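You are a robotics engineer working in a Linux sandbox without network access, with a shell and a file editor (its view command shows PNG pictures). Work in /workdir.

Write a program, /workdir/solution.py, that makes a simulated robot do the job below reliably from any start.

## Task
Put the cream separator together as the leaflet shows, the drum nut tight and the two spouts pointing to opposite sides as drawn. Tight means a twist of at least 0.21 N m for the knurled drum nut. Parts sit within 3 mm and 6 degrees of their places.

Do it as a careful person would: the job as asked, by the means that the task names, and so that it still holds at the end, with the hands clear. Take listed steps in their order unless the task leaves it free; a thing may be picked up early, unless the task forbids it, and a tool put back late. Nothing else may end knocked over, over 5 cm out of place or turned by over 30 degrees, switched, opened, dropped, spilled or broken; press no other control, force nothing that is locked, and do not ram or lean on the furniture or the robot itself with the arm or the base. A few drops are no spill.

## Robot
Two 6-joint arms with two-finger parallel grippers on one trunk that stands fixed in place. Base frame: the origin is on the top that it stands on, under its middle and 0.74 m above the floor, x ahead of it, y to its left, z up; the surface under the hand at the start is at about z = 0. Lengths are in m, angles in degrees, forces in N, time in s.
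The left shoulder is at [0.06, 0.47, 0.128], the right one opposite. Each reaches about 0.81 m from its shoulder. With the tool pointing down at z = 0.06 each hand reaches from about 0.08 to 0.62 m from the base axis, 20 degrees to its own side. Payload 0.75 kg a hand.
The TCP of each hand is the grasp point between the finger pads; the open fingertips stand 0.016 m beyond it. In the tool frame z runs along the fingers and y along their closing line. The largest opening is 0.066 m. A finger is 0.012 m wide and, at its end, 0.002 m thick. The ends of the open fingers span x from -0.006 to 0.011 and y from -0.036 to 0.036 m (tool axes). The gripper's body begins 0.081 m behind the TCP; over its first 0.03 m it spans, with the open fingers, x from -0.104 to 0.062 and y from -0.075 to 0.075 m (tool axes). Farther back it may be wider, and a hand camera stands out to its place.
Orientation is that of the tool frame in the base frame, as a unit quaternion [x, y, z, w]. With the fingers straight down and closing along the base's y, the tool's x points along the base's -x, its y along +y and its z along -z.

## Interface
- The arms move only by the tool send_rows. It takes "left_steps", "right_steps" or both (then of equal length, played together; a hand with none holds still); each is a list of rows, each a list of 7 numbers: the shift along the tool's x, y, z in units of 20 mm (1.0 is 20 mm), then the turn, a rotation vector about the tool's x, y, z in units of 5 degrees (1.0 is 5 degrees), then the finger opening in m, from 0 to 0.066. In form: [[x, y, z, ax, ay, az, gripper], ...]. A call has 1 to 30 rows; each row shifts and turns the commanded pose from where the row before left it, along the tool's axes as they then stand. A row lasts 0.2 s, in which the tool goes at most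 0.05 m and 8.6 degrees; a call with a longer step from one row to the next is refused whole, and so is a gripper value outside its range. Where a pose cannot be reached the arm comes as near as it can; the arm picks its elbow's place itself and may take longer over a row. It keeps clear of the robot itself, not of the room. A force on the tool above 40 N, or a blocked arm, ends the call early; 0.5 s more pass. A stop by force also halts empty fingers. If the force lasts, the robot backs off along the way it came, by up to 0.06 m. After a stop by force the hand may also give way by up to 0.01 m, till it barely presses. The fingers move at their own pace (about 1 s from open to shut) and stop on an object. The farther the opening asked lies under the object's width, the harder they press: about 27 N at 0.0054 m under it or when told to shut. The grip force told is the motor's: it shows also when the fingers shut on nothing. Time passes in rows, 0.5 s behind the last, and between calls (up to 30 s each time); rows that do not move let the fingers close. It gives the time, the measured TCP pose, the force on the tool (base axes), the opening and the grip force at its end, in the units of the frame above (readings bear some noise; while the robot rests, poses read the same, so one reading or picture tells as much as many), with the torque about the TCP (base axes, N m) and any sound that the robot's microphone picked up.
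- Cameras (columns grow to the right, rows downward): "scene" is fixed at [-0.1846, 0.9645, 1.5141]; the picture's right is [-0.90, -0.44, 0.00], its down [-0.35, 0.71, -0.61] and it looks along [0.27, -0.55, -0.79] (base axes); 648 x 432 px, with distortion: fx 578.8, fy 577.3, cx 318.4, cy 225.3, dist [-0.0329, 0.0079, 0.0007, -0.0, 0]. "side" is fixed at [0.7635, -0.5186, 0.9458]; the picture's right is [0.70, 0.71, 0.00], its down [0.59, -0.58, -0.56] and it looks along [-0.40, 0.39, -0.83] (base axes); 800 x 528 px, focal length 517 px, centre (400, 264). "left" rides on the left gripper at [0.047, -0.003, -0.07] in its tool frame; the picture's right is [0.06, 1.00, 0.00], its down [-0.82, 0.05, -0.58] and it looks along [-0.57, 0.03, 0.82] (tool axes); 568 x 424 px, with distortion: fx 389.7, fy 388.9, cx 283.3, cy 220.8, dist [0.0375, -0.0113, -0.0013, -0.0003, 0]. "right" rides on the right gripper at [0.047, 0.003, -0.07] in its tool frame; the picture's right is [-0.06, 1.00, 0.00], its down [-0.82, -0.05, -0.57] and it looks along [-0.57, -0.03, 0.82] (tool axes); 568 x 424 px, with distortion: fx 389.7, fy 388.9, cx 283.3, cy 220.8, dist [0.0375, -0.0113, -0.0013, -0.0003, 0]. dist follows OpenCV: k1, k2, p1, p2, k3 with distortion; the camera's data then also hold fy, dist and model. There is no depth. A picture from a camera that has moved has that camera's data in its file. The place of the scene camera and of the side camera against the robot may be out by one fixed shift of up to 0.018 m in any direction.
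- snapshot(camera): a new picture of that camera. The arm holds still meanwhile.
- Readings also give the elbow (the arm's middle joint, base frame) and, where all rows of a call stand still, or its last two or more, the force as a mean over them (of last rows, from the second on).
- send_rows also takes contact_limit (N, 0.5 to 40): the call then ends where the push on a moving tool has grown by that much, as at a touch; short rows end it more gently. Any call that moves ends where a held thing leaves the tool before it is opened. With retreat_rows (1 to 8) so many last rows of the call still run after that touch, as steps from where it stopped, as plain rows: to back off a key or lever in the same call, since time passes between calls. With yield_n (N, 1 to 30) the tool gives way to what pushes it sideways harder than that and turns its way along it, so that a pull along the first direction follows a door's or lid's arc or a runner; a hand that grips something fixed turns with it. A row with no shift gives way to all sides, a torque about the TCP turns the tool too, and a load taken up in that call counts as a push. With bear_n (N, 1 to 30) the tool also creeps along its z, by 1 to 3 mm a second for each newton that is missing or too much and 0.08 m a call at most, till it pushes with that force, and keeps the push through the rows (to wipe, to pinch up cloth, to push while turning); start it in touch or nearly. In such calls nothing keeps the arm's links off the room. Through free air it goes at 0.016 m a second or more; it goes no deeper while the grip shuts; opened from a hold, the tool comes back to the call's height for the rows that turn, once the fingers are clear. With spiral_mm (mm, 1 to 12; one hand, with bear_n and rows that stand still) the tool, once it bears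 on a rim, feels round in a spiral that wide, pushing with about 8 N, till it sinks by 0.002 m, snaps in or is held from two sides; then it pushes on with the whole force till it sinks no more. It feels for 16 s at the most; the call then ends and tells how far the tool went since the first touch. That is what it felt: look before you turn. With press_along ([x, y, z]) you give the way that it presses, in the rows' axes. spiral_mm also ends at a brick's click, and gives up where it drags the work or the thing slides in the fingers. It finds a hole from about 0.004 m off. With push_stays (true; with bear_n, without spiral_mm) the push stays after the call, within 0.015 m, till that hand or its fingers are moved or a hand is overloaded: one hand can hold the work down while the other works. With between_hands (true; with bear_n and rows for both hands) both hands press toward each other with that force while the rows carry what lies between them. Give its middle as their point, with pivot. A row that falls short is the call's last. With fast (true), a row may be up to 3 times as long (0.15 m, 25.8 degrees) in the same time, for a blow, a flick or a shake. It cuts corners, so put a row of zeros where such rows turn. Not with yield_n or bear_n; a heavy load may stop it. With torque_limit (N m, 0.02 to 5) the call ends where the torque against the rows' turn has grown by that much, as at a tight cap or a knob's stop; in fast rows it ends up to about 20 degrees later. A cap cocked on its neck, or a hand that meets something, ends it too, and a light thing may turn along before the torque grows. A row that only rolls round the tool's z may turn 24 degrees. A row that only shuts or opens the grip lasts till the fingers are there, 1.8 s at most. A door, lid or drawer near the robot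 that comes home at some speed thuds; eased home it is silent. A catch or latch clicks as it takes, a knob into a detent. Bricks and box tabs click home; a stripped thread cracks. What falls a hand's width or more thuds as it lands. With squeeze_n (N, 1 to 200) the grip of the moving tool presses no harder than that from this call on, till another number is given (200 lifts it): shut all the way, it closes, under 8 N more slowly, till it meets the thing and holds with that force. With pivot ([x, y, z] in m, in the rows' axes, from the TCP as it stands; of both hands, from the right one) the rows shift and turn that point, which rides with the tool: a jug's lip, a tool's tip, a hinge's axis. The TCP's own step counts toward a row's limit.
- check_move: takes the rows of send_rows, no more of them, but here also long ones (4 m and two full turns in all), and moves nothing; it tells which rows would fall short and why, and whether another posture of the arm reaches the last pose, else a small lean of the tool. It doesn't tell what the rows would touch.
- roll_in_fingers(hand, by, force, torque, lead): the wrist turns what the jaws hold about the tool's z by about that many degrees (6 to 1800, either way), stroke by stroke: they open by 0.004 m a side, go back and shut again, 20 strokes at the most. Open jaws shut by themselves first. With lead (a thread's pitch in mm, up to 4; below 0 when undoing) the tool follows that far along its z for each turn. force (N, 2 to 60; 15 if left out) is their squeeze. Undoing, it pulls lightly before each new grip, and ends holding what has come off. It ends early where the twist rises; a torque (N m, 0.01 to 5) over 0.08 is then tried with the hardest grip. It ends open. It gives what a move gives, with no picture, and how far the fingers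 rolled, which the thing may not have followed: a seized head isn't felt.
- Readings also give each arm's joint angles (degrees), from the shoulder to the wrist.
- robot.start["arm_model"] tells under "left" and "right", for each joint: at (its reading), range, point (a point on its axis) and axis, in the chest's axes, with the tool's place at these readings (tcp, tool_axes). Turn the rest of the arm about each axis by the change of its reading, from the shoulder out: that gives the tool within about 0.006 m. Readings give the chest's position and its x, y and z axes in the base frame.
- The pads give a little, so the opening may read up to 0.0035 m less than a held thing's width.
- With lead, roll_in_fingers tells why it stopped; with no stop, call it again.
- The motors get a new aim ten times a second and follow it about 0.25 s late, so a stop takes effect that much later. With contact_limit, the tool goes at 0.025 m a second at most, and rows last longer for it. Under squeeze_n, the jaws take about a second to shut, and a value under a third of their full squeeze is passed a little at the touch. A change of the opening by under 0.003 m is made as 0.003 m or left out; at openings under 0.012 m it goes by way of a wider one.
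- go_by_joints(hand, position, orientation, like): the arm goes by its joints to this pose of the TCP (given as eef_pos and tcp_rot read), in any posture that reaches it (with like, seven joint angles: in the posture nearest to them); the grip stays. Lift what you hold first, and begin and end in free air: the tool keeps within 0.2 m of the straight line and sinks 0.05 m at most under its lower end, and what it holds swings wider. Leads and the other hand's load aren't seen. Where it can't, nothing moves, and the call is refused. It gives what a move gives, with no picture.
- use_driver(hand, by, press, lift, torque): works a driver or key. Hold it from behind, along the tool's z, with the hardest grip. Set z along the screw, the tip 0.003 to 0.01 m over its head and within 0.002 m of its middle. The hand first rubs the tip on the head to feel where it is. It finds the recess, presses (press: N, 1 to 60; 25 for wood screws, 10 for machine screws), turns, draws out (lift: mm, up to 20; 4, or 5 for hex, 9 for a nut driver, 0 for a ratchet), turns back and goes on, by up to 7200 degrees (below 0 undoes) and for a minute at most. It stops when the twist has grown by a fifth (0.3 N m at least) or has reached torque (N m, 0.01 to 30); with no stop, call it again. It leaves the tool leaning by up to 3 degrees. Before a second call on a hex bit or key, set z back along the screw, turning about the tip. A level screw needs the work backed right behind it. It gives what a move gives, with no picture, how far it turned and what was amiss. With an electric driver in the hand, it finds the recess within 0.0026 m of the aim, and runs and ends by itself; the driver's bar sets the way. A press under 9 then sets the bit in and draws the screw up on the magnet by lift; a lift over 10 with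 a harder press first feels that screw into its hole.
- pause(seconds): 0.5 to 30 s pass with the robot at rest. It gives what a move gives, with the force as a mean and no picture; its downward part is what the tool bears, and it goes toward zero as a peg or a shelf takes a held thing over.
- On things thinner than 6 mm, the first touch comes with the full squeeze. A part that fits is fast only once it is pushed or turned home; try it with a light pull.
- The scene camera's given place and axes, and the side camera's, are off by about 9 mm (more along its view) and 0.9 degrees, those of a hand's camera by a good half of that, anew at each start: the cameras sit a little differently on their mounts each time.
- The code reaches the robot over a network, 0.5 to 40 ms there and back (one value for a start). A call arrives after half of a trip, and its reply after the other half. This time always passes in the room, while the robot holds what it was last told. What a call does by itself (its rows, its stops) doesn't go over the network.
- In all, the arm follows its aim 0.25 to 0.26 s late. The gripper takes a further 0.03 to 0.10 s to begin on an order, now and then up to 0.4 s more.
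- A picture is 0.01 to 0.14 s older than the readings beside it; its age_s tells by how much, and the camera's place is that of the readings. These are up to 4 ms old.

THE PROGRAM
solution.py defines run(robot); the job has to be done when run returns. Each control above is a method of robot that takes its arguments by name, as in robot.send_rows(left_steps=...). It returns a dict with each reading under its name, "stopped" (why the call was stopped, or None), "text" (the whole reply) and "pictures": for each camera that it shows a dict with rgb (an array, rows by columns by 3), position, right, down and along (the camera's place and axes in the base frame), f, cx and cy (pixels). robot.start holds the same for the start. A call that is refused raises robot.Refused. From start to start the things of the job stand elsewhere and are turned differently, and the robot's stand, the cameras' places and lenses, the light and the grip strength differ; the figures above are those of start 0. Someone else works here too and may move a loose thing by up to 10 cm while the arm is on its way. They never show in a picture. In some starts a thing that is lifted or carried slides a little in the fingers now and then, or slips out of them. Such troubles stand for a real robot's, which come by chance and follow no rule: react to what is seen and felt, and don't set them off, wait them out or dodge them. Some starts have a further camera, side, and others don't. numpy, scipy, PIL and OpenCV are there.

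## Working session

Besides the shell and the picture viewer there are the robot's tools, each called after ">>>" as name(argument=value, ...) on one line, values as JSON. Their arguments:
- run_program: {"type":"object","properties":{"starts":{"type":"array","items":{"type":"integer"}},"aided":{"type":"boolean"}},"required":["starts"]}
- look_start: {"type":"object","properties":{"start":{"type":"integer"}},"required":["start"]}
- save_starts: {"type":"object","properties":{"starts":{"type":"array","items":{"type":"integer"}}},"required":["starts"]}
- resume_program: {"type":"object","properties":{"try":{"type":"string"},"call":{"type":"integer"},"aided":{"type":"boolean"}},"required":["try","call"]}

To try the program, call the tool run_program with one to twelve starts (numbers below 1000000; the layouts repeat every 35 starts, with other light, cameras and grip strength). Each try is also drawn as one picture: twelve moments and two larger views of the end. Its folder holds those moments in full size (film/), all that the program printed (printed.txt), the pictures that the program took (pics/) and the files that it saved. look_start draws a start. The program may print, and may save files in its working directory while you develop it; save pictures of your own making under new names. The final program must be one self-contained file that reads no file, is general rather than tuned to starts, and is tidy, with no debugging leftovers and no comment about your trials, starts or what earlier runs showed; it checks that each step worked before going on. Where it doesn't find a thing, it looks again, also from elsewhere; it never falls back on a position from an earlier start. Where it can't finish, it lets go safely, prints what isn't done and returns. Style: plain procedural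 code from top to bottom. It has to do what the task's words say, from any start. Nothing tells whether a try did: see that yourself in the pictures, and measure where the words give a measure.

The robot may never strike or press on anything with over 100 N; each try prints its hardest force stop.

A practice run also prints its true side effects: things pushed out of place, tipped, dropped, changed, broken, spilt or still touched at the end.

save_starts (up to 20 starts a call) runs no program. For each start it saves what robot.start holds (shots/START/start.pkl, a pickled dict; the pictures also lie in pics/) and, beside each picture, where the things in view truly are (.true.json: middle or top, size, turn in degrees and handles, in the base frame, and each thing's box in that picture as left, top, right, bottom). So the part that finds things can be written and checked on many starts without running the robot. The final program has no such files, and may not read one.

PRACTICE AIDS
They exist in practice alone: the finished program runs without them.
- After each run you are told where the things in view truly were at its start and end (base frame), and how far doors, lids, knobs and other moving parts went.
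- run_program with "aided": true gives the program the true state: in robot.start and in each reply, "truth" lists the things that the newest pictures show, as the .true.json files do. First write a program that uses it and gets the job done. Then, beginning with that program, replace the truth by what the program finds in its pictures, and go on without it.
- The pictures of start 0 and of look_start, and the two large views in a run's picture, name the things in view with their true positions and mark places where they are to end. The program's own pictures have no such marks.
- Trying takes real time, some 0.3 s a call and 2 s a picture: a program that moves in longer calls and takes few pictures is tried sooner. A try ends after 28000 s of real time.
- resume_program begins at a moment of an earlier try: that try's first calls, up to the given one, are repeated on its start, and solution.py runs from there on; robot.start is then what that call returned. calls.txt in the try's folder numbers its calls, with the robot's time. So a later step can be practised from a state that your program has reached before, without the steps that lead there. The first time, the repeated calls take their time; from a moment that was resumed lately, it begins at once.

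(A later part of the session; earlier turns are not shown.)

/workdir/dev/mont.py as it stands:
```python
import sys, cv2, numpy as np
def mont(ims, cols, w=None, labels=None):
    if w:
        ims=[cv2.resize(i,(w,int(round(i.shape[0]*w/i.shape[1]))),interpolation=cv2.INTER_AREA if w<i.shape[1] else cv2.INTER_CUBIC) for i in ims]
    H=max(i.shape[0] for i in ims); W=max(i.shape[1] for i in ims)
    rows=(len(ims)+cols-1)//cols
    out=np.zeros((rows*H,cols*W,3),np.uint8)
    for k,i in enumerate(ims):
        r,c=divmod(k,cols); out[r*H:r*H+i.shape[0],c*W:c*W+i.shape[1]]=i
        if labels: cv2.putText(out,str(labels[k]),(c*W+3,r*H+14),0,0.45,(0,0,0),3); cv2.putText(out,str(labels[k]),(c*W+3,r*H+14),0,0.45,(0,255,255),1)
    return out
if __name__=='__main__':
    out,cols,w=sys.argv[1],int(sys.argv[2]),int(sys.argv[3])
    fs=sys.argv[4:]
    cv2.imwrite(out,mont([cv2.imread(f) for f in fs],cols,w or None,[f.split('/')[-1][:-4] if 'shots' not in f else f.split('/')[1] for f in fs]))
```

```bash
cd /workdir; cat src/60_finding.py src/65_looking.py
```

```text
# ---------------------------------------------------------------------------------------------
# Finding things

TABLE = np.array([[-40.0, -680.0], [760.0, 600.0]])           # where a thing can be reached at all
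LOOSE_FIT = spread(8.0, 4 * DEG)


def make_thing(name, pose, state="standing"):
    return Record(name=name, shape=SHAPES[name], pose=pose, state=state, hits=0.0, misses=0, turned=False)


def convincing(view, form, fit, quality=0.55):
    return fit is not None and fit.quality > quality and colour_share(view, form, fit) > 0.55


def upright(pose, form):
    return frame([pose[0, 3], pose[1, 3], form.rest])


def locate(view, form, pose, reach, others=()):
    """Fits a shape that is within reach of this pose. A fit from the pose itself is preferred."""
    widths = (2.5, 2, 1.5, 1.5, 1, 1)
    direct = fit_pose(view, form, pose, others, LOOSE_FIT, widths)
    if direct and direct.quality > 0.85:
        return direct
    tilts = grid(*[span(min(reach / 6, 6), 3) * DEG] * 2, [0])
    while True:
        shifts = sight_shifts(view, pose, reach, reach)
        pose, _ = best_pose(view, form, [moved(pose, spin=tilt) for tilt in tilts], shifts, others)
        if reach < 12:
            break
        reach /= 3
    found = fit_pose(view, form, pose, others, LOOSE_FIT, widths)
    return found if not direct or (found and found.quality > direct.quality + 0.03) else direct


def sight_base(view):
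    """Fits the base to the largest red patch of a view, which need not be calibrated yet."""
    form = SHAPES["base"]
    red = cv2.morphologyEx((colour_maps(view)["red"] & (view.covered == 0)).astype(np.uint8),
                           cv2.MORPH_CLOSE, np.ones((15, 15)))
    count, _, stats, centres = cv2.connectedComponentsWithStats(red)
    if count < 2 or stats[1:, 4].max() < 5000:
        return None
    centre = pixels_on_level(view, centres[1:][[stats[1:, 4].argmax()]], form.height / 2)[0]
    fit = locate(view, form, frame(centre * [1, 1, 0]), 40)
    return fit if convincing(view, form, fit) and fit.share > 0.7 else None


def sight_known(w, view):
    """Measures the things that the view should show, and counts for each whether it does."""
    for thing in present(w):
        if (thing.state == "held" or length(thing.pose[:3, 3] - view.pose[:3, 3]) > 560
                or sighting_of(view, thing)):
            continue
        others = present(w, thing)
        share = visible_edges(view, thing.shape, thing.pose, others)[2]
        if share < 0.45:
            continue
        reach = doubt(w, view, thing)
        fit = locate(view, thing.shape, thing.pose, reach, others)
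        if convincing(view, thing.shape, fit) and length((fit.pose - thing.pose)[:2, 3]) < 4 + 2 * reach:
            add_sighting(view, thing, fit)
            thing.hits, thing.misses = thing.hits + fit.quality * fit.share, 0
        elif share > 0.8:
            thing.misses += 1


def sighting_of(view, thing):
    return next((sighting for sighting in view.sightings if sighting.thing is thing), None)


def candidates(view, form, free, count):
    """The places where a standing shape lies best on the view's edges."""
    middle, eye, found = form.rest + form.height / 2, view.pose[:3, 3], []
    wanted = colour_maps(view)[form.colour] & (direction_maps(view).max(0) > 70) & free
    for pixel in grid(np.arange(36, view.size[0], 71), np.arange(36, view.size[1], 71)):
        centre = pixels_on_level(view, pixel[None], middle)[0]
        far = length(centre - eye)
        margin = 36 + form.radius * view.focal[0] / far * 0.7
        (left, top), (right, bottom) = np.maximum(pixel - margin, 0).astype(int), (pixel + margin).astype(int)
        if far > 600 or wanted[top:bottom, left:right].sum() < 25:
            continue
        origin = centre - Z * form.height / 2
        points, tangents = outline(form, eye - origin, 5 * far / view.focal[0])
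        pick = np.linspace(0, len(points) - 1, 70).astype(int)
        points = points[pick] + origin
        normals = unit(project(view, points + 0.1 * tangents[pick]) - project(view, points))[:, ::-1] * [1, -1]
        shifts = pixels_on_level(view, pixel + grid(span(36, 2), span(36, 2)), middle) - centre
        scores = edge_scores(view, points, normals, shifts)
        for _ in range(2):
            best = scores.argmax()
            found.append((scores[best], origin + shifts[best]))
            scores[length(shifts - shifts[best]) < form.radius] = 0
    places = []
    for score, place in sorted(found, key=lambda entry: -entry[0]):
        if (score > 0.2 and (place[:2] > TABLE[0]).all() and (place[:2] < TABLE[1]).all()
                and all(length(place - other) > form.radius for other in places)):
            places.append(place)
    return places[:count]


def overlap(first, second):
    apart = length(first.pose[:2, 3] - second.pose[:2, 3])
    return apart < 0.8 * (first.shape.radius + second.shape.radius)


def sight_new(w, view, names):
    """Looks for things of these kinds in a calibrated view and adds them to the known ones."""
    free = (view.covered == 0).astype(np.uint8)
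    for sighting in view.sightings:
        points = visible_edges(view, sighting.thing.shape, sighting.thing.pose)[0]
        if len(points):
            hull = cv2.convexHull(project(view, points).astype(np.int32))
            cv2.polylines(cv2.fillConvexPoly(free, hull, 0), [hull], True, 0, 9)
    known, found = present(w), []
    for name in names:
        form = SHAPES[name]
        for place in candidates(view, form, free > 0, 12 if name == "disc" else 3):
            thing = make_thing(name, frame(place))
            if any(overlap(thing, s.thing) and s.thing.hits > 1.5 for s in view.sightings):
                continue
            others = [other for other in known if not overlap(thing, other)]
            fit = locate(view, form, thing.pose, 5, others)
            if (convincing(view, form, fit, 0.6) and fit.share > 0.55 and lean_of(fit.pose) < 7 * DEG
                    and abs(fit.pose[2, 3] - form.rest) < 12):
                thing.pose, thing.hits = upright(fit.pose, form), fit.quality * fit.share
                found.append((fit.quality * np.sqrt(fit.share) * len(fit.pixels) ** 0.15, thing, fit))
    for _, thing, fit in sorted(found, key=lambda entry: -entry[0]):
        rivals = [other for other in present(w) if other.state != "held" and overlap(thing, other)]
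        if all(other.misses and (other.hits < 1.5 or other.name == thing.name) for other in rivals):
            for other in rivals:
                other.state = "gone"
            w.things.append(thing)
            add_sighting(view, thing, fit)


def mark_scores(w, views, name, poses):
    """How well a thing's marks lie on edges of these views at each of these poses."""
    edges = np.array(MARKS[name], float)
    counts = np.clip(length(edges[:, 1] - edges[:, 0]) / 6, 1, 14).astype(int)
    points = np.vstack([start + (end - start) * ((np.arange(count) + 0.5) / count)[:, None]
                        for (start, end), count in zip(edges, counts)])
    tangents = np.repeat(unit(edges[:, 1] - edges[:, 0]), counts, axis=0)
    poses = np.array(poses)
    points = np.einsum("pij,nj->pni", poses[:, :3, :3], points) + poses[:, None, :3, 3]
    tangents = np.einsum("pij,nj->pni", poses[:, :3, :3], tangents)
    total, count = np.zeros(len(poses)), np.zeros(len(poses))
    for view in views:
        pixels = project(view, points)
        shown = in_sight(view, pixels) & (local(view.pose, points)[..., 2] > 10)
        if len(poses) < 1000:
            shown[shown] = unhidden(points[shown], view.pose[:3, 3], present(w))
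        along = project(view, points[shown] + 0.1 * tangents[shown]) - pixels[shown]
        layers = np.round(np.arctan2(-along[:, 0], along[:, 1]) * 12 / np.pi).astype(int) % 12
        column, row = (pixels[shown] + 0.5).astype(int).T
        scores = np.zeros(shown.shape)
        scores[shown] = direction_maps(view)[layers, row, column] / 255
        total, count = total + scores.sum(1), count + shown.sum(1)
    return total / (count + 0.7 * points.shape[1])


def find_yaw(w, thing, views):
    """Measures how a thing is turned about its axis, if its marks are seen clearly."""
    yaws = span(45 if thing.name == "base" else 180, 1) * DEG
    scores = mark_scores(w, views, thing.name, [frame(thing.pose[:3, 3], turn(yaw * Z)) for yaw in yaws])
    best = yaws[scores.argmax()]
    near = np.abs(wrap(yaws - best)) < 3.5 * DEG
    if scores.max() > 0.1 and scores.max() > 2 * np.median(scores):
        yaw = best + np.average(wrap(yaws - best)[near], weights=scores[near] ** 3)
        thing.pose[:3, :3], thing.turned = turn(yaw * Z), True


def find_leaflet(w, views):
    """Finds the leaflet's stand from its foot and side edges."""
    def best(places, count):
        poses = [frame([x, y, 0], turn(yaw * DEG * Z)) for x, y, yaw in places]
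        return places[np.argsort(-mark_scores(w, views, "leaflet", poses))[:count]]

    lines = best(grid(np.arange(480, 760, 2), [0], span(24, 1)), 12)
    places = np.vstack([line + grid([0], span(200, 2), [0]) @ turn(line[2] * DEG * Z).T for line in lines])
    x, y, yaw = best(places, 1)[0]
    return make_thing("leaflet", frame([x, y, 0], turn(yaw * DEG * Z) @ LEAFLET_LEAN))


# ---------------------------------------------------------------------------------------------
# Looking around

CAMERA = np.array([47.0, 0.0, -70.0])                         # in the tool's frame
SIGHT = unit(np.array([-0.42, 0.0, 0.9]))                     # from the camera past the fingertips
CELLS = np.array([cell for cell in grid(np.arange(0, 750, 30), np.arange(-660, 601, 30), [25])
                  if 130 < min(length((cell - shoulder)[:2]) for shoulder in SHOULDER.values()) < 700])


def snapshot(w, arm):
    picture = w.robot.snapshot(camera=arm.hand)["pictures"][arm.hand]
    if arm.mount_quality < 0.9 and arm.width > WIDE - 1:
        find_mount(arm, picture)
    w.views.append(hand_view(arm, picture))
    return w.views[-1]


def forget_pictures(w):
    for view in w.views:
        view.rgb = view.image = view.directions = view.colours = view.covered = None


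def missing(w):
    """The kinds of things of which not all are known for sure."""
    names = [step.name for step in STEPS] + ["holder"]
    sure = [thing.name for thing in present(w)
            if thing.state != "standing" or (thing.hits > 1.2 and thing.misses < 2)]
    return [name for name in dict.fromkeys(names) if sure.count(name) < names.count(name)]


def weed(w):
    """Drops the things that were seen by mistake, or twice, or have turned up elsewhere."""
    standing = [thing for thing in present(w, w.base) if thing.state == "standing"]
    for thing in sorted(standing, key=lambda thing: thing.hits):
        kin = [other for other in present(w, thing) if other.name == thing.name]
        surplus = sum(other.hits > 1.2 and not other.misses for other in kin) >= max(
            sum(step.name == thing.name for step in STEPS), 1)
        if (thing.misses > 1.1 * thing.hits or (surplus and (thing.misses or thing.hits < 1.2))
                or any(other.state == "standing" and overlap(thing, other) for other in kin)):
            thing.state = "gone"


def study(w, view):
    """Measures all that a view shows, looks in it for what is missing, and calibrates the arm."""
    sight_known(w, view)
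    calibrate(w)
    weed(w)
    if missing(w):
        sight_new(w, view, missing(w))
        calibrate(w)
    return view


def looking_at(target, axes, distance):
    return frame(target - axes @ (CAMERA + distance * SIGHT), axes)


def bearing_of(arm, place):
    offset = place - SHOULDER[arm.hand]
    return np.arctan2(offset[1], offset[0])


def view_from(w, arm, pose):
    """The view that the open hand would have at this pose; None if it cannot get there."""
    q = joints_for(arm, pose)
    if q is None or joint_room(arm, q) < 3 * DEG or room(w, arm, [q], hand_points(WIDE))[0] < 18:
        return None
    return Record(**vars(arm.blank), pose=pose @ arm.mount, q=q, arm=arm, tool=pose)


def look_closely(w, arm, thing, yaw, tilt):
    """Takes a picture of a thing from close by, with the hand turned about like this if it can be."""
    form, best = thing.shape, (np.inf, None)
    target, near = carry(thing.pose, Z * form.height / 2), 125 + 1.2 * form.radius + 0.45 * form.height
    options = grid(span(180, 30) * DEG, np.arange(-12, 61, 12) * DEG, (0, 40, 100))
    costs = np.abs(options - [0, tilt, 0]) @ [1 / (30 * DEG), 1 / (16 * DEG), 1 / 40]
    for cost, (swing, lean, farther) in sorted(zip(costs, options), key=lambda entry: entry[0]):
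        if cost >= best[0]:
            break
        view = view_from(w, arm, looking_at(target, pointing(yaw + swing, lean), near + farther))
        if view:
            share = visible_edges(view, form, thing.pose, present(w, thing))[2]
            best = min(best, (cost + 12 * max(0.8 - share, 0), view.tool), key=lambda entry: entry[0])
    if best[1] is None:
        raise Mishap(f"the {thing.name} cannot be looked at")
    arm.opening = WIDE
    travel(w, arm, best[1])
    return snapshot(w, arm)


def coverage(w, view):
    """How well a view shows each cell of the table, from 0 to 0.9."""
    eye, shown = view.pose[:3, 3], local(view.pose, CELLS)[:, 2] > 0
    for offset in (22 * X, -22 * X, 22 * Y, -22 * Y):
        shown &= in_sight(view, project(view, CELLS + offset))
    shown[shown] = unhidden(CELLS[shown], eye, [thing for thing in present(w) if thing.shape.height > 50])
    return shown * np.clip((600 - length(CELLS - eye)) / 200, 0, 0.9)


def lookouts(w, arm):
    """Views of the table from all over an arm's reach."""
    inward, views = -np.sign(SHOULDER[arm.hand][1]), []
    for bearing, yaw in grid(np.arange(-45, 91, 15) * inward, (-45, 0, 45)) * DEG:
        for reach, height, tilt in ((190, 220, -22), (260, 250, -12), (350, 260, -8), (440, 240, -6),
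                                    (480, 230, 2), (360, 340, 0)):
            view = view_from(w, arm, around_shoulder(arm, bearing, reach, height, yaw, tilt * DEG))
            if view:
                view.shown = coverage(w, view)
                views.append(view)
    return views


def search(w, found, unseen, limit):
    """Looks over the table, first where most is unseen, until found() is true."""
    places = [view for arm in w.arms.values() for view in lookouts(w, arm)]

    def worth(place):
        way = np.abs(place.q - true_joints(place.arm)).max() / (40 * DEG)
        return place.shown @ unseen / (3 + way + 4 * (place.arm is not w.working))

    for _ in range(limit):
        if found() or not places:
            break
        place = places.pop(int(np.argmax([worth(place) for place in places])))
        arm = take_turn(w, place.arm)
        arm.opening = WIDE
        travel(w, arm, place.tool)
        unseen = unseen * (1 - coverage(w, study(w, snapshot(w, arm))))
        for thing in present(w):
            if thing.state == "standing" and thing.hits <= 1.2 and not thing.misses:
                unseen[length((CELLS - thing.pose[:3, 3])[:, :2]).argmin()] += 4


def find_base(w, arm):
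    """Looks at the base from three sides, which gives the arm its first calibration."""
    seen = []
    for shift in ((0, 0), (0, 0), (0, 140), (0, -140), (-140, 0), (100, 0)):
        for swing, tilt in ((0, 22), (48, 6), (-48, 6)):
            target = (w.base.pose[:3, 3] if w.base else np.array([410.0, 0, 0])) + [*shift, 40]
            axes = pointing(bearing_of(arm, target) + swing * DEG, tilt * DEG)
            place = view_from(w, arm, looking_at(target, axes, 255))
            if place is None or len(seen) >= 3:
                continue
            travel(w, take_turn(w, arm), place.tool)
            view = snapshot(w, arm)
            fit = sight_base(view)
            if fit:
                if w.base is None:
                    w.base = make_thing("base", upright(fit.pose, SHAPES["base"]), "seated")
                    w.things.append(w.base)
                add_sighting(view, w.base, fit)
                calibrate(w, 3)
                seen.append(view)
    if len(seen) < 2:
        raise Mishap(f"the {arm.hand} hand does not find the base")
    for view in seen:
        study(w, view)


def survey(w):
    """Calibrates both arms and finds the base, the leaflet and the parts."""
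    for arm in w.arms.values():
        travel(w, arm, around_shoulder(arm, arm.read[0], 260, 260))
        park(w, arm)
    for arm in w.arms.values():
        find_base(w, arm)
    unseen = np.prod([1 - coverage(w, view) for view in w.views], axis=0)
    search(w, lambda: not set(missing(w)) - {"holder"}, unseen, 24)
    for thing in present(w):
        if thing.name in MARKS:
            find_yaw(w, thing, [view for view in w.views if sighting_of(view, thing)])
    w.fixtures.append(find_leaflet(w, w.views))
    w.floor = 0.0
    forget_pictures(w)
```

```bash
cd /workdir; cat src/70_handling.py src/90_main.py dev/harness.py
```

```text
# ---------------------------------------------------------------------------------------------
# Handling the parts

def part(name, mate, seat, entry, tips, width, opening, squeeze, wall=0.0, drop=0.0, yaw=None):
    """A step of the leaflet. The part is centred on its mate and ends at the height seat; entry
    above that it begins to be guided, and drop above that it is let go. The fingertips take it
    at the height tips of the part: across its middle, or by its wall at this radius."""
    return Record(**locals())


STEPS = [
    part("bottom", "base", 67, 13, tips=74, width=14, opening=40, squeeze=25),
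    part("seal", "bottom", 88, 5, tips=-1, width=59.7, opening=66, squeeze=4, drop=2),
    part("distributor", "bottom", 91, 76, tips=44, width=20.2, opening=44, squeeze=20),
    *[part("disc", "distributor", 93 + 2.2 * k, 40 - 2.2 * k, tips=-3, width=51, opening=64, squeeze=9, drop=4.5)
      for k in range(8)],
    part("top disc", "distributor", 110.6, 23, tips=17, width=27.6, opening=46, squeeze=20),
    part("hood", "bottom", 92, 27, tips=56, width=36.2, opening=54, squeeze=25),
    part("nut", "hood", 154, 13, tips=6.5, width=32, opening=48, squeeze=20),
    part("skim spout", "base", 65, 7, tips=57.5, width=7.6, opening=24, squeeze=20, wall=47.3, yaw=90 * DEG),
    part("cream spout", "skim spout", 125, 7, tips=43.5, width=7.6, opening=24, squeeze=20, wall=47.3,
         yaw=-90 * DEG),
    part("chamber", "cream spout", 171, 7, tips=22, width=4.2, opening=22, squeeze=25, wall=49),
    part("float", "chamber", 183, 8, tips=15, width=16, opening=34, squeeze=15),
    part("bowl", "chamber", 201, 8, tips=48, width=3.7, opening=24, squeeze=200, wall=84.1),
    part("tap", "bowl", 205, 24, tips=69, width=22, opening=44, squeeze=15),
]
FINGER_TAPER = 5.7 * DEG


def mate_of(w, step):
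    return next(thing for thing in [w.base] + w.stack if thing.name == step.mate)


def seat_of(w, step, yaw, height=0.0):
    """The pose of a part at this height above its place."""
    return frame([*mate_of(w, step).pose[:2, 3], step.seat + height], turn(yaw * Z))


def hover_height(w, step):
    """How far above its place a part is clear of the machine."""
    reach = SHAPES[step.name].radius + 10
    top = max(thing.pose[2, 3] + z for thing in [w.base] + w.stack for r, z in thing.shape.profile if r < reach)
    return max(top - step.seat, step.entry) + 22


def grip_on(step, yaw, tilt, side):
    """The tool's pose in the frame of the part. On a wall the inner finger is laid flat."""
    axes = turn(-side * FINGER_TAPER * X) @ pointing(0, tilt)
    return frame(rotation=turn(yaw * Z)) @ frame([0, side * step.wall, step.tips] - axes @ TIPS, axes)


def rise_of(step):
    """From how far above the fingers come down on a part."""
    return min(SHAPES[step.name].height - step.tips, 22) + 9


def strain(arm, poses):
    """A cost for how near these poses are to the arm's limits."""
    path = [joints_for(arm, pose) for pose in poses]
    if any(q is None or joint_room(arm, q) < 4 * DEG for q in path):
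        return np.inf
    _, _, elbow, roll, bend, spin = np.array(path).T / DEG
    return np.max(np.maximum(52 - elbow, 0) ** 2 / 100 + np.maximum(28 - bend, 0) ** 2 / 100
                  + (roll / 70) ** 2 + (spin / 120) ** 2)


def crowding(w, arm, poses, opening, *but):
    """A cost for how near the hand comes to things at these poses."""
    gap = room(w, arm, [joints_for(arm, pose) for pose in poses], hand_points(opening, False), *but).min()
    return (16 / gap) ** 2 if gap > 4 else np.inf


def choose_grip(w, step, thing):
    """The hand and the grip that suit both taking a part and putting it in its place."""
    options, hover = [], hover_height(w, step)
    fixed = None if step.yaw is None else step.yaw + yaw_of(w.base.pose)
    sides = (-1, 1) if step.wall else (0,)
    for arm in w.arms.values():
        bearing = bearing_of(arm, w.base.pose[:3, 3])
        for tilt, side in grid(np.arange(0, 57, 7) * DEG, sides):
            yaws = bearing + span(70, 10) * DEG
            places = [Record(yaw=yaw, poses=[seat_of(w, step, 0, height) @ grip_on(step, yaw, tilt, side)
                                             for height in (0, hover)]) for yaw in yaws]
            picks = []
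            for yaw in (yaws - fixed if fixed is not None else span(180, 90 if thing.turned else 15) * DEG):
                grip = grip_on(step, yaw, tilt, side)
                picks.append(Record(yaw=yaw, grip=grip, poses=[raised(thing.pose @ grip, height)
                                                               for height in (0, rise_of(step))]))
            for end in picks + places:
                end.strain, end.crowding = strain(arm, end.poses), None
            for pick, place in (zip(picks, places) if fixed is not None
                                else [(pick, place) for pick in picks for place in places]):
                cost = pick.strain + place.strain + (tilt / (24 * DEG)) ** 2 + 0.5 * (arm is not w.working)
                options.append(Record(cost=cost, arm=arm, tilt=tilt, pick=pick, place=place))
    best = Record(cost=np.inf)
    for option in sorted(options, key=lambda option: option.cost):
        if option.cost >= best.cost:
            break
        pick, place = option.pick, option.place
        if pick.crowding is None:
            own = gaps_to(thing, carry(pick.poses[0], hand_points(step.opening, False))).min()
            pick.crowding = crowding(w, option.arm, pick.poses, step.opening, thing) if own > 1 else np.inf
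        if place.crowding is None:
            place.crowding = crowding(w, option.arm, place.poses, step.width + 8, thing)
        option.cost += pick.crowding + place.crowding
        best = min(best, option, key=lambda option: option.cost)
    if best.cost == np.inf:
        return None
    return Record(arm=best.arm, tilt=best.tilt, grip=best.pick.grip, pick_yaw=best.pick.yaw + yaw_of(thing.pose),
                  place_yaw=best.place.yaw, seat_yaw=best.place.yaw - best.pick.yaw, cost=best.cost)


def next_thing(w, step):
    """A part for this step and how to handle it. Searches for one if none is known."""
    def known():
        return [thing for thing in present(w) if thing.name == step.name and thing.state == "standing"]

    if not known():
        lost = [thing.pose[:3, 3] for thing in w.things if thing.name == step.name and thing.state == "gone"]
        unseen = 0.02 + sum(np.exp(-(length((CELLS - place)[:, :2]) / 130) ** 2) for place in lost[-1:])
        search(w, known, unseen * np.ones(len(CELLS)), 30)
    for thing in sorted(known(), key=lambda thing: (thing.misses, -min(thing.hits, 1.5), thing.pose[0, 3])):
        plan = choose_grip(w, step, thing)
        if plan:
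            return thing, plan
    raise Mishap(f"the {step.name} is out of reach" if known() else f"the {step.name} is not found")


def measure_anew(w, view, thing):
    """Studies a close view of a thing. Tells whether the thing is there."""
    sighting = sighting_of(study(w, view), thing)
    if sighting and sighting.trust < 0.3:
        former = make_thing(thing.name, thing.pose.copy(), "gone")
        for other in w.views[:-1]:
            if sighting_of(other, thing):
                sighting_of(other, thing).thing = former
        calibrate(w, 3)
    return sighting is not None


def pick_up(w, step):
    """Fetches a part for this step. Tells whether it is in the hand."""
    thing, plan = next_thing(w, step)
    arm, mate = take_turn(w, plan.arm), mate_of(w, step)
    if w.measured != (mate.name, arm.hand):
        measure_anew(w, look_closely(w, arm, mate, plan.place_yaw, plan.tilt), mate)
        w.measured = (mate.name, arm.hand)
    view = look_closely(w, arm, thing, plan.pick_yaw, plan.tilt)
    if not measure_anew(w, view, thing):
        thing.state = "gone"
        study(w, view)
        return False
    pose, arm.opening = thing.pose @ plan.grip, step.opening
    travel(w, arm, run_up(arm, pose, TIPS, rise_of(step)))
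    if glide(w, arm, pose, 5, contact_limit=16):
        raise Mishap(f"the fingers came down on the {step.name}")
    settle(w, arm, pose, TIPS, 1.2, 1.2, 3)
    hold = invert(tool_pose(arm)) @ thing.pose
    set_fingers(w, arm, 0, step.squeeze)
    if not step.width - 4.5 < arm.width < step.width + 5:
        raise Mishap(f"the fingers did not get the {step.name}")
    if thing.shape.rest:
        w.fixtures.append(make_thing("seal stand" if step.name == "seal" else "peg", frame([*thing.pose[:2, 3], 0])))
    thing.state = "gone"
    arm.held = make_thing(step.name, thing.pose.copy(), "held")
    arm.hold, w.plan = hold, plan
    w.things.append(arm.held)
    glide(w, arm, raised(pose, 28), 7)
    return True


def look_at_held(w, arm, step):
    """Measures how the part sits in the hand."""
    view, thing = snapshot(w, arm), arm.held
    tool = view.pose @ invert(arm.mount)
    swings = grid(span(6 if step.wall else 0, 6), span(20, 4), [0]) * DEG
    pose, _ = best_pose(view, thing.shape, [tool @ turned_about(arm.hold, TIPS, swing) for swing in swings],
                        sight_shifts(view, tool @ arm.hold, 4, 4))
    fit = locate(view, thing.shape, pose, 3)
    if not convincing(view, thing.shape, fit, 0.45):
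        raise Mishap(f"the {step.name} is not in the hand")
    hold = invert(tool) @ fit.pose
    arm.hold = moved(frame(hold[:3, 3], arm.hold[:3, :3]), spin=np.cross(arm.hold[:3, 2], hold[:3, 2]))
    thing.pose = fit.pose
    study(w, view)
    thing.pose = tool_pose(arm) @ arm.hold
    return fit


def holding_at(w, arm, step, height):
    """The tool's pose that has the held part upright at this height above its place."""
    return seat_of(w, step, w.plan.seat_yaw, height) @ invert(arm.hold)


def lower(w, arm, step, height):
    """Lowers the held part gently to this height above its place. Tells how far above it is then."""
    for _ in range(3):
        before = tool_pose(arm)
        above = carry(before, arm.hold[:3, 3])[2] - step.seat
        if not glide(w, arm, raised(before, height - above), 5, False, contact_limit=5):
            break
        if before[2, 3] - tool_pose(arm)[2, 3] < 1 or carry(tool_pose(arm), arm.hold[:3, 3])[2] < step.seat + 1.5:
            break
    return carry(tool_pose(arm), arm.hold[:3, 3])[2] - step.seat


def bring(w, arm, step):
    """Brings the held part to just above where it begins to be guided."""
    hover = hover_height(w, step)
    travel(w, arm, holding_at(w, arm, step, hover))
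    for _ in range(3):
        look_at_held(w, arm, step)
        if lean_of(arm.held.pose) < 2 * DEG:
            break
        travel(w, arm, holding_at(w, arm, step, hover))
    over, entry = holding_at(w, arm, step, hover - 3), holding_at(w, arm, step, step.entry + 3)
    start = run_up(arm, entry, arm.hold[:3, 3], 9)
    drive(w, arm, straight_path(arm, tool_pose(arm), over, 5) + straight_path(arm, over, start, 10)
          + straight_path(arm, start, entry, 3.5))
    settle(w, arm, entry, arm.hold[:3, 3], 0.5, 2.0)


def let_go(w, arm, step):
    """Opens the fingers and lifts them off the part."""
    thing, pose = arm.held, tool_pose(arm)
    thing.pose = pose @ arm.hold
    set_fingers(w, arm, min(step.width + (8 if step.wall else 14), WIDE))
    arm.held = None
    glide(w, arm, raised(pose, rise_of(step)), 7)
    return thing


def check_seat(w, arm, step, thing):
    """Looks at a part that was let go. Tells whether it sits in its place."""
    thing.pose = seat_of(w, step, w.plan.seat_yaw)
    view = look_closely(w, arm, thing, w.plan.place_yaw, w.plan.tilt)
    fit = locate(view, thing.shape, thing.pose, 8, present(w, thing))
    if not convincing(view, thing.shape, fit, 0.45):
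        return False
    thing.pose[:3, 3], thing.state = fit.pose[:3, 3], "seated"
    add_sighting(view, thing, fit)
    study(w, view)
    w.measured = (thing.name, arm.hand)
    return True


def do_step(w, step):
    while not (w.working.held or pick_up(w, step)):
        pass
    arm = w.working
    bring(w, arm, step)
    lower(w, arm, step, step.drop or -6)
    look_at_held(w, arm, step)
    thing = let_go(w, arm, step)
    if not check_seat(w, arm, step, thing):
        raise Mishap(f"the {step.name} does not sit in its place")
    w.stack.append(thing)
    forget_pictures(w)


# ---------------------------------------------------------------------------------------------
# The job

def wake(robot):
    fixtures = [make_thing("pole", frame())] + [make_thing("arm foot", frame(place * [1, 1, 0]))
                                                for place in SHOULDER.values()]
    w = Record(robot=robot, arms={hand: make_arm(hand) for hand in HANDS}, working=None, things=[], views=[],
               fixtures=fixtures, floor=100.0, base=None, stack=[], plan=None, measured=None)
    take_reading(w, robot.start)
    for hand, arm in w.arms.items():
        arm.command = read_pose(robot.start, hand)
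        find_mount(arm, robot.start["pictures"][hand])
    return w


def run(robot):
    w = wake(robot)
    survey(w)
    while len(w.stack) < len(STEPS):
        do_step(w, STEPS[len(w.stack)])


# ===== practice harness (not part of the final program) =====
import pickle as _pickle, time as _time, traceback as _tb, os as _os, json as _json
np.set_printoptions(precision=2, suppress=True, linewidth=220)
_CFG = globals().get('_CFG', {})
class _Stop(BaseException): pass
class _Logged:
    def __init__(s, robot, n=0):
        s._r = robot; s.start = robot.start; s.Refused = robot.Refused; s.n = n; s.t = robot.start.get('t', 0)
        s.log = [dict(n=n, name='start', args={}, r=s._strip(robot.start))]; s.last = robot.start
    def _strip(s, r):
        r = dict(r); r['pictures'] = {k: {a: b for a, b in v.items() if a != 'rgb'} for k, v in (r.get('pictures') or {}).items()}; return r
    def __getattr__(s, name):
        f = getattr(s._r, name)
        def call(**k):
            s.n += 1
            try: r = f(**k)
            except Exception as e:
                s.log.append(dict(n=s.n, name=name, args=k, r=None, err=str(e))); _note('REFUSED', name, str(e)[:200]); raise
            s.t = r.get('t', s.t); s.log.append(dict(n=s.n, name=name, args=k, r=s._strip(r)))
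            if 't' in r: s.last = r
            head = r.get('text', '').split('t: ')[0].strip()
            if r.get('stopped') or (head and name != 'snapshot'): _note('  reply', name, (head or r['stopped'])[:300])
            for line in r.get('text', '').split('\n'):
                if 'sound' in line.lower(): _note('  SOUND', line[:200])
            return r
        return call
    def save(s): _pickle.dump(s.log, open('log.pkl', 'wb'))
_R = None; _W = None
def _note(*a):
    open('notes.txt', 'a').write(f'{_R.n if _R else 0} {_R.t if _R else 0:.0f} ' + ' '.join(str(round(float(x), 2)) if isinstance(x, (float, np.floating)) else str(x) for x in a) + '\n')
def _wrap(name, after=None, before=None):
    if name not in globals(): return
    f = globals()[name]
    def g(*a, **k):
        b = before(*a, **k) if before else None
        r = f(*a, **k)
        if after: after(r, b, *a, **k)
        return r
    globals()[name] = g
def _pose(p): return f'{p[:3, 3]} lean {np.array([p[0, 2], p[1, 2]]) / DEG}'
def _overlay(w, view, extra=()):
    im = view.rgb[:, :, ::-1].copy()
    items = [(s.thing.shape, view.pose @ s.pose, f'{s.thing.name} {s.trust:.1f}', (0, 255, 0), s.thing) for s in view.sightings] + list(extra)
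    for form, pose, label, col, th in items:
        px = project(view, visible_edges(view, form, pose, present(w, th) if th is not None else ())[0])
        for u in (px + .5).astype(int): im[u[1], u[0]] = col
        if len(px): u = tuple(px.mean(0).astype(int).tolist()); cv2.putText(im, label, (u[0] - 30, u[1]), 0, .4, (0, 0, 0), 3); cv2.putText(im, label, (u[0] - 30, u[1]), 0, .4, (0, 255, 255), 1)
    _os.makedirs('ov', exist_ok=True); cv2.imwrite(f'ov/{view.n:04d}.jpg', im, [1, 88])
def _snap(view, b, w, arm):
    view.n = _R.n; _os.makedirs('vw', exist_ok=True); cv2.imwrite(f'vw/{view.n:04d}.png', view.rgb[:, :, ::-1]); _overlay(w, view)
def _study(r, b, w, view):
    _note('  view', view.n, view.arm.hand, 'play', view.play / DEG, ' '.join(f'{s.thing.name}:{s.trust:.2f}' + ('' if s.thing.state != 'seated' else str(((view.pose @ s.pose) - s.thing.pose)[:3, 3].round(1))) for s in view.sightings), 'missed', [t.name for t in present(w) if t.misses])
    a = view.arm; _overlay(w, view, [(a.held.shape, view.pose @ invert(a.mount) @ a.hold, 'held', (255, 0, 255), a.held)] if a.held else [])
def _held(fit, b, w, arm, step):
    _note('  held', 'q %.2f share %.2f' % (fit.quality, fit.share), 'change', (arm.hold - b)[:3, 3], turn_between(b, arm.hold) / DEG, 'rel seat', (arm.held.pose - seat_of(w, step, 0))[:3, 3], 'lean', arm.held.pose[:2, 2] / DEG, 'w', arm.width)
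def _settle(r, b, w, arm, pose, point, *a):
    _note('  settle', _R.n - b[0], 'first', b[1], 'end', carry(tool_pose(arm), point) - carry(pose, point), turn_between(pose, tool_pose(arm)) / DEG)
def _plan(p, b, w, step, thing):
    _note('PLAN', step.name, thing.pose[:3, 3].round(), p and (p.arm.hand, 'tilt', round(p.tilt / DEG), 'pick', round(wrap(p.pick_yaw) / DEG), 'place', round(p.place_yaw / DEG), 'cost', round(float(p.cost), 1)), 'cpu', _time.process_time() - b)
def _save(w, tag):
    d = Record(**{**vars(w), 'robot': None}); keep = [(v, dict(vars(v))) for v in w.views]; forget_pictures(w)
    _os.makedirs('ck', exist_ok=True); _pickle.dump((_R.n, d), open(f'ck/{_R.n:04d}_{tag}.pkl'.replace(' ', ''), 'wb'))
    for v, k in keep: vars(v).update(k)
    _note('CHECKPOINT', tag, 'cpu', round(_time.process_time())); _R.save()
    if tag == _CFG.get('stop'): raise _Stop
def _surveyed(r, b, w):
    _note('SURVEY', len(w.views), 'missing', missing(w), '|'.join(f'{t.name} {t.pose[:2, 3].round()} h{t.hits:.1f}' + (f' yaw {yaw_of(t.pose) / DEG:.0f}' if t.turned else '') for t in present(w)), 'leaflet', w.fixtures[-1].pose[:2, 3].round(), round(np.arctan2(-w.fixtures[-1].pose[0, 1], w.fixtures[-1].pose[1, 1]) / DEG))
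    _save(w, 'survey')
def _seat(ok, b, w, arm, step, thing):
    s = sighting_of(w.views[-1], thing)
    _note('SEAT', step.name, ok, s and _pose(moved(w.views[-1].pose @ s.pose, -w.base.pose[:3, 3])))
_wrap('snapshot', _snap); _wrap('study', _study); _wrap('survey', _surveyed); _wrap('check_seat', _seat)
_wrap('look_at_held', _held, lambda w, arm, step: arm.hold.copy())
_wrap('settle', _settle, lambda w, arm, pose, point, *a: (_R.n, carry(tool_pose(arm), point) - carry(pose, point)))
_wrap('choose_grip', _plan, lambda *a: _time.process_time())
_wrap('set_fingers', lambda r, b, w, arm, *a: _note('  fingers', a, 'width', arm.width, 'force', _R.last[arm.hand + '_grip_force']))
_wrap('lower', lambda r, b, w, arm, *a: _note('  lower', 'above', r, 'calls', _R.n - b, 'F', _R.last[arm.hand + '_force']), lambda *a: _R.n)
_wrap('pick_up', lambda r, b, w, step: r and _save(w, f'hold{len(w.stack)}'))
_wrap('do_step', lambda r, b, w, step: _save(w, f'done{len(w.stack)}'))
_wrap('bring', lambda r, b, w, arm, step: _CFG.get('stop') == f'entry{len(w.stack)}' and _save(w, f'entry{len(w.stack)}'))
_mishap_init = lambda s, *a: (_note('MISHAP', *a), Exception.__init__(s, *a))[1]
Mishap.__init__ = _mishap_init
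def _load(robot):
    n, w = _pickle.load(open(_CFG['resume'], 'rb')); w.robot = robot; robot.n = n
    for t in w.things + w.fixtures: t.shape = SHAPES[t.name]
    return w
def _woke(w, *a):
    global _W; _W = w
if _CFG.get('resume'): wake = _load; survey = lambda w: None
_wrap('wake', _woke)
_run = run
def run(robot):
    global _R
    _R = robot = _Logged(robot)
    try: globals().get('experiment', _run)(robot)
    except _Stop: pass
    except Exception: print(_tb.format_exc()[-700:]); _note(_tb.format_exc())
    finally:
        if _W is not None: _CFG['stop'] = None; _save(_W, 'end')
        print('calls', robot.n, 't', robot.t, 'cpu', round(_time.process_time()), 'steps', _W and len(_W.stack))
```

```bash
cd /workdir; ls runs/012_start0 runs/012_start0/ck runs/012_start0/ov; cut -c1-220 runs/012_start0/notes.txt | tail -90; cat runs/012_start0/calls.txt | tail -30 | cut -c1-150
```

```text
runs/012_start0:
calls.txt
ck
film
film.png
log.pkl
notes.txt
ov
pics
printed.txt
solution.py
vw

runs/012_start0/ck:
0039_survey.pkl
0047_hold0.pkl
0061_done1.pkl
0061_end.pkl

runs/012_start0/ov:
0008.jpg
0010.jpg
0012.jpg
0015.jpg
0017.jpg
0019.jpg
0021.jpg
0023.jpg
0025.jpg
0027.jpg
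0030.jpg
0032.jpg
0035.jpg
0037.jpg
0039.jpg
0041.jpg
0043.jpg
0049.jpg
0056.jpg
0061.jpg
12 21   view 8 left play [-0.    0.   -0.01 -0.01  0.   -0.  ] base:0.98[ 0.  -0.  -0.1] bowl:0.79 skim spout:0.98 holder:0.70 tap:0.92 float:0.72 disc:0.48 missed []
12 21   view 10 left play [-0.02 -0.    0.01 -0.01  0.01  0.  ] base:0.94[ 0.2 -0.2 -0.3] skim spout:0.94 holder:0.72 tap:0.84 float:0.69 missed []
12 21   view 12 left play [ 0.02 -0.    0.    0.01 -0.01 -0.03] base:0.95[ 0.1 -0.1 -0.1] tap:0.88 float:0.73 hood:0.98 disc:0.94 top disc:0.91 missed []
19 39   view 15 right play [-0.01  0.   -0.    0.01 -0.02  0.01] base:0.93[-0.1 -0.1 -0.2] tap:0.80 float:0.93 hood:0.86 top disc:0.80 missed []
19 39   view 17 right play [-0.02  0.    0.01 -0.02  0.05 -0.01] base:0.97[-0.1  0.2 -0.5] float:0.46 hood:0.95 disc:0.83 top disc:0.92 disc:0.89 disc:0.79 disc:0.90 disc:0.85 disc:0.90 disc:0.96 missed []
19 39   view 19 right play [ 0.01  0.02  0.01  0.   -0.    0.01] base:0.93[ 0.3 -0.  -0.6] tap:0.78 float:0.85 hood:0.96 disc:0.29 missed []
21 46   view 21 right play [ 0.   -0.01 -0.01 -0.02  0.01  0.  ] bottom:0.96 distributor:0.99 nut:0.85 seal:0.89 missed []
23 50   view 23 right play [ 0.02 -0.   -0.03  0.04 -0.04 -0.05] bowl:0.96 cream spout:0.96 missed []
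25 54   view 25 right play [ 0.   -0.01 -0.01  0.03  0.02 -0.  ] disc:0.86 disc:0.87 disc:0.84 disc:0.87 seal:0.56 disc:0.96 missed []
27 58   view 27 right play [ 0.01  0.02 -0.01 -0.02 -0.01 -0.03] bottom:0.94 distributor:0.97 nut:0.84 seal:0.92 chamber:0.96 missed []
30 63   view 30 left play [ 0.02 -0.02 -0.03  0.02  0.   -0.03] top disc:0.96 disc:0.97 disc:0.94 disc:1.00 disc:0.98 disc:0.98 disc:0.98 disc:0.95 missed []
32 66   view 32 left play [-0.   -0.01 -0.   -0.    0.02 -0.  ] disc:0.96 disc:0.94 disc:0.95 disc:0.99 missed []
35 70   view 35 right play [ 0.02  0.    0.01  0.03 -0.   -0.04] bowl:0.99 cream spout:0.99 missed []
37 73   view 37 right play [ 0.01  0.01  0.02 -0.01  0.02 -0.02] bowl:0.96 holder:0.96 missed []
39 77   view 39 right play [-0.    0.02 -0.   -0.01 -0.03  0.03] bottom:0.92 distributor:0.96 nut:0.87 cream spout:0.99 chamber:0.97 missed []
39 77 SURVEY 15 missing [] base [409. -21.] h0.0 yaw -1|bowl [ 557. -478.] h2.6|skim spout [ 407. -201.] h1.5 yaw 25|holder [ 557. -247.] h2.4|tap [ 534. -120.] h4.3|float [525.  38.] h3.9|hood [349. 114.] h2.6|disc [430
39 77 CHECKPOINT survey cpu 20
39 77 PLAN bottom [ 160. -174.    0.] ('right', 'tilt', 21, 'pick', 75, 'place', 52, 'cost', 1.1) cpu 0.2
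41 82   view 41 right play [-0.01 -0.01  0.01  0.01 -0.01  0.03] base:0.94[ 0.  -0.1 -0.1] tap:0.79 disc:0.80 top disc:0.72 disc:0.74 missed []
43 85   view 43 right play [ 0.03  0.01  0.01 -0.03  0.02 -0.07] hood:0.92 bottom:0.97 distributor:0.87 seal:0.96 missed []
45 89   settle 0 first [-0.62 -0.67 -0.6 ] end [-0.62 -0.67 -0.6 ] [-0.14  0.29 -0.12]
46 90   fingers (0, 25) width 13.0 force 26.8
47 92 CHECKPOINT hold0 cpu 21
49 95   view 49 right play [-0.02  0.01  0.   -0.02 -0.    0.01] float:0.92 hood:0.88 disc:0.86 disc:0.82 disc:0.75 disc:0.82 disc:0.96 missed []
49 95   held q 0.64 share 0.74 change [ 0.93  0.74 -1.73] [-0.09 -0.02  0.03] rel seat [-0.95 -0.84 37.28] lean [ 0.03 -0.11] w 13.0
53 104   settle 3 first [ 0.51  1.37 -1.99] end [ 0.07  0.09 -0.5 ] [ 0.12 -0.01 -0.13]
54 105   reply send_rows stopped in row 3 (right hand): the force on the tool changed by as much as was asked; the commanded pose now lies on the row's line, as far along as the tool got
55 106   reply send_rows stopped in row 1 (right hand): the force on the tool changed by as much as was asked; the commanded pose now lies on the row's line, as far along as the tool got
55 106   lower above 13.28 calls 2 F [3.0, 3.9, 3.7]
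56 106   view 56 right play [-0.02  0.02 -0.   -0.02 -0.01  0.02] float:0.89 hood:0.92 disc:0.80 disc:0.80 disc:0.80 disc:0.77 missed []
56 106   held q 0.62 share 0.72 change [0.83 0.15 0.19] [-0.1   0.53  0.04] rel seat [ 0.91 -0.45 12.83] lean [-0.01  0.15] w 13.0
57 107   fingers (28,) width 28.0 force 0.1
61 112   view 61 right play [-0.01 -0.01  0.02  0.01  0.01  0.03] bottom:0.34[ 0.2  0.2 -0.2] base:0.98[-0.  -0.1 -0. ] tap:0.79 float:0.94 hood:0.90 top disc:0.68 disc:0.93 disc:0.75 missed []
61 112 SEAT bottom True [ 0.81  0.8  79.56] lean [-1.02 -1.25]
61 112 CHECKPOINT done1 cpu 22
61 112 PLAN seal [247.  21.  16.] None cpu 0.56
61 112 MISHAP the seal is out of reach
61 112 Traceback (most recent call last):
  File "solution.py", line 1657, in run
    try: globals().get('experiment', _run)(robot)
         ~~~~~~~~~~~~~~~~~~~~~~~~~~~~~~~~~^^^^^^^
  File "solution.py", line 1558, in run
    do_step(w, STEPS[len(w.stack)])
    ~~~~~~~^^^^^^^^^^^^^^^^^^^^^^^^
  File "solution.py", line 1598, in g
    r = f(*a, **k)
  File "solution.py", line 1526, in do_step
    while not (w.working.held or pick_up(w, step)):
                                 ~~~~~~~^^^^^^^^^
  File "solution.py", line 1598, in g
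    r = f(*a, **k)
  File "solution.py", line 1421, in pick_up
    thing, plan = next_thing(w, step)
                  ~~~~~~~~~~^^^^^^^^^
  File "solution.py", line 1404, in next_thing
    raise Mishap(f"the {step.name} is out of reach" if known() else f"the {step.name} is not found")
<run_path>.Mishap: the seal is out of reach

61 112 CHECKPOINT end cpu 22
32 65.8 s snapshot
33 68.1 s send_rows
34 70.0 s send_rows
35 70.1 s snapshot
36 72.9 s send_rows
37 72.9 s snapshot
38 76.8 s send_rows
39 76.8 s snapshot
40 81.8 s send_rows
41 81.8 s snapshot
42 84.6 s send_rows
43 84.6 s snapshot
44 86.4 s send_rows
45 88.8 s send_rows
46 89.9 s send_rows
47 91.8 s send_rows
48 94.9 s send_rows
49 94.9 s snapshot
50 97.7 s send_rows
51 99.8 s send_rows
52 101.7 s send_rows
53 103.6 s send_rows
54 105.0 s send_rows
55 105.9 s send_rows
56 105.9 s snapshot
57 107.2 s send_rows
58 109.1 s send_rows
59 109.8 s go_by_joints
60 111.5 s send_rows
61 111.5 s snapshot
```

```bash
cd /workdir; python dev/mont.py dev/v/m.png 2 800 runs/012_start0/ov/0043.jpg runs/012_start0/ov/0049.jpg runs/012_start0/ov/0056.jpg runs/012_start0/ov/0061.jpg; ls dev dev/v | head -120
```

```text
dev:
acc.py
build.sh
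cal0.py
crop.py
dyn0.py
dyn1.py
dyn2.py
exp1.py
exp2.py
exp3.py
exp4.py
exp5.py
exp6.py
fac.pkl
fake.py
fing.py
geo.pkl
geo.py
harness.py
kerr.py
kin.py
lay.py
layouts.json
leaf.py
logs.py
mont.py
plot.py
quant.py
rect.py
shapes.py
t1.py
t2.py
t3.py
t4.py
t5.py
t6.py
t7.py
truth.pkl
v
vis0.py
w13.pkl
w16.pkl
w18.pkl
w25.pkl
w30.pkl
x0.pkl

dev/v:
0.png
1.png
2.png
3.png
a.png
b.png
m.png
```

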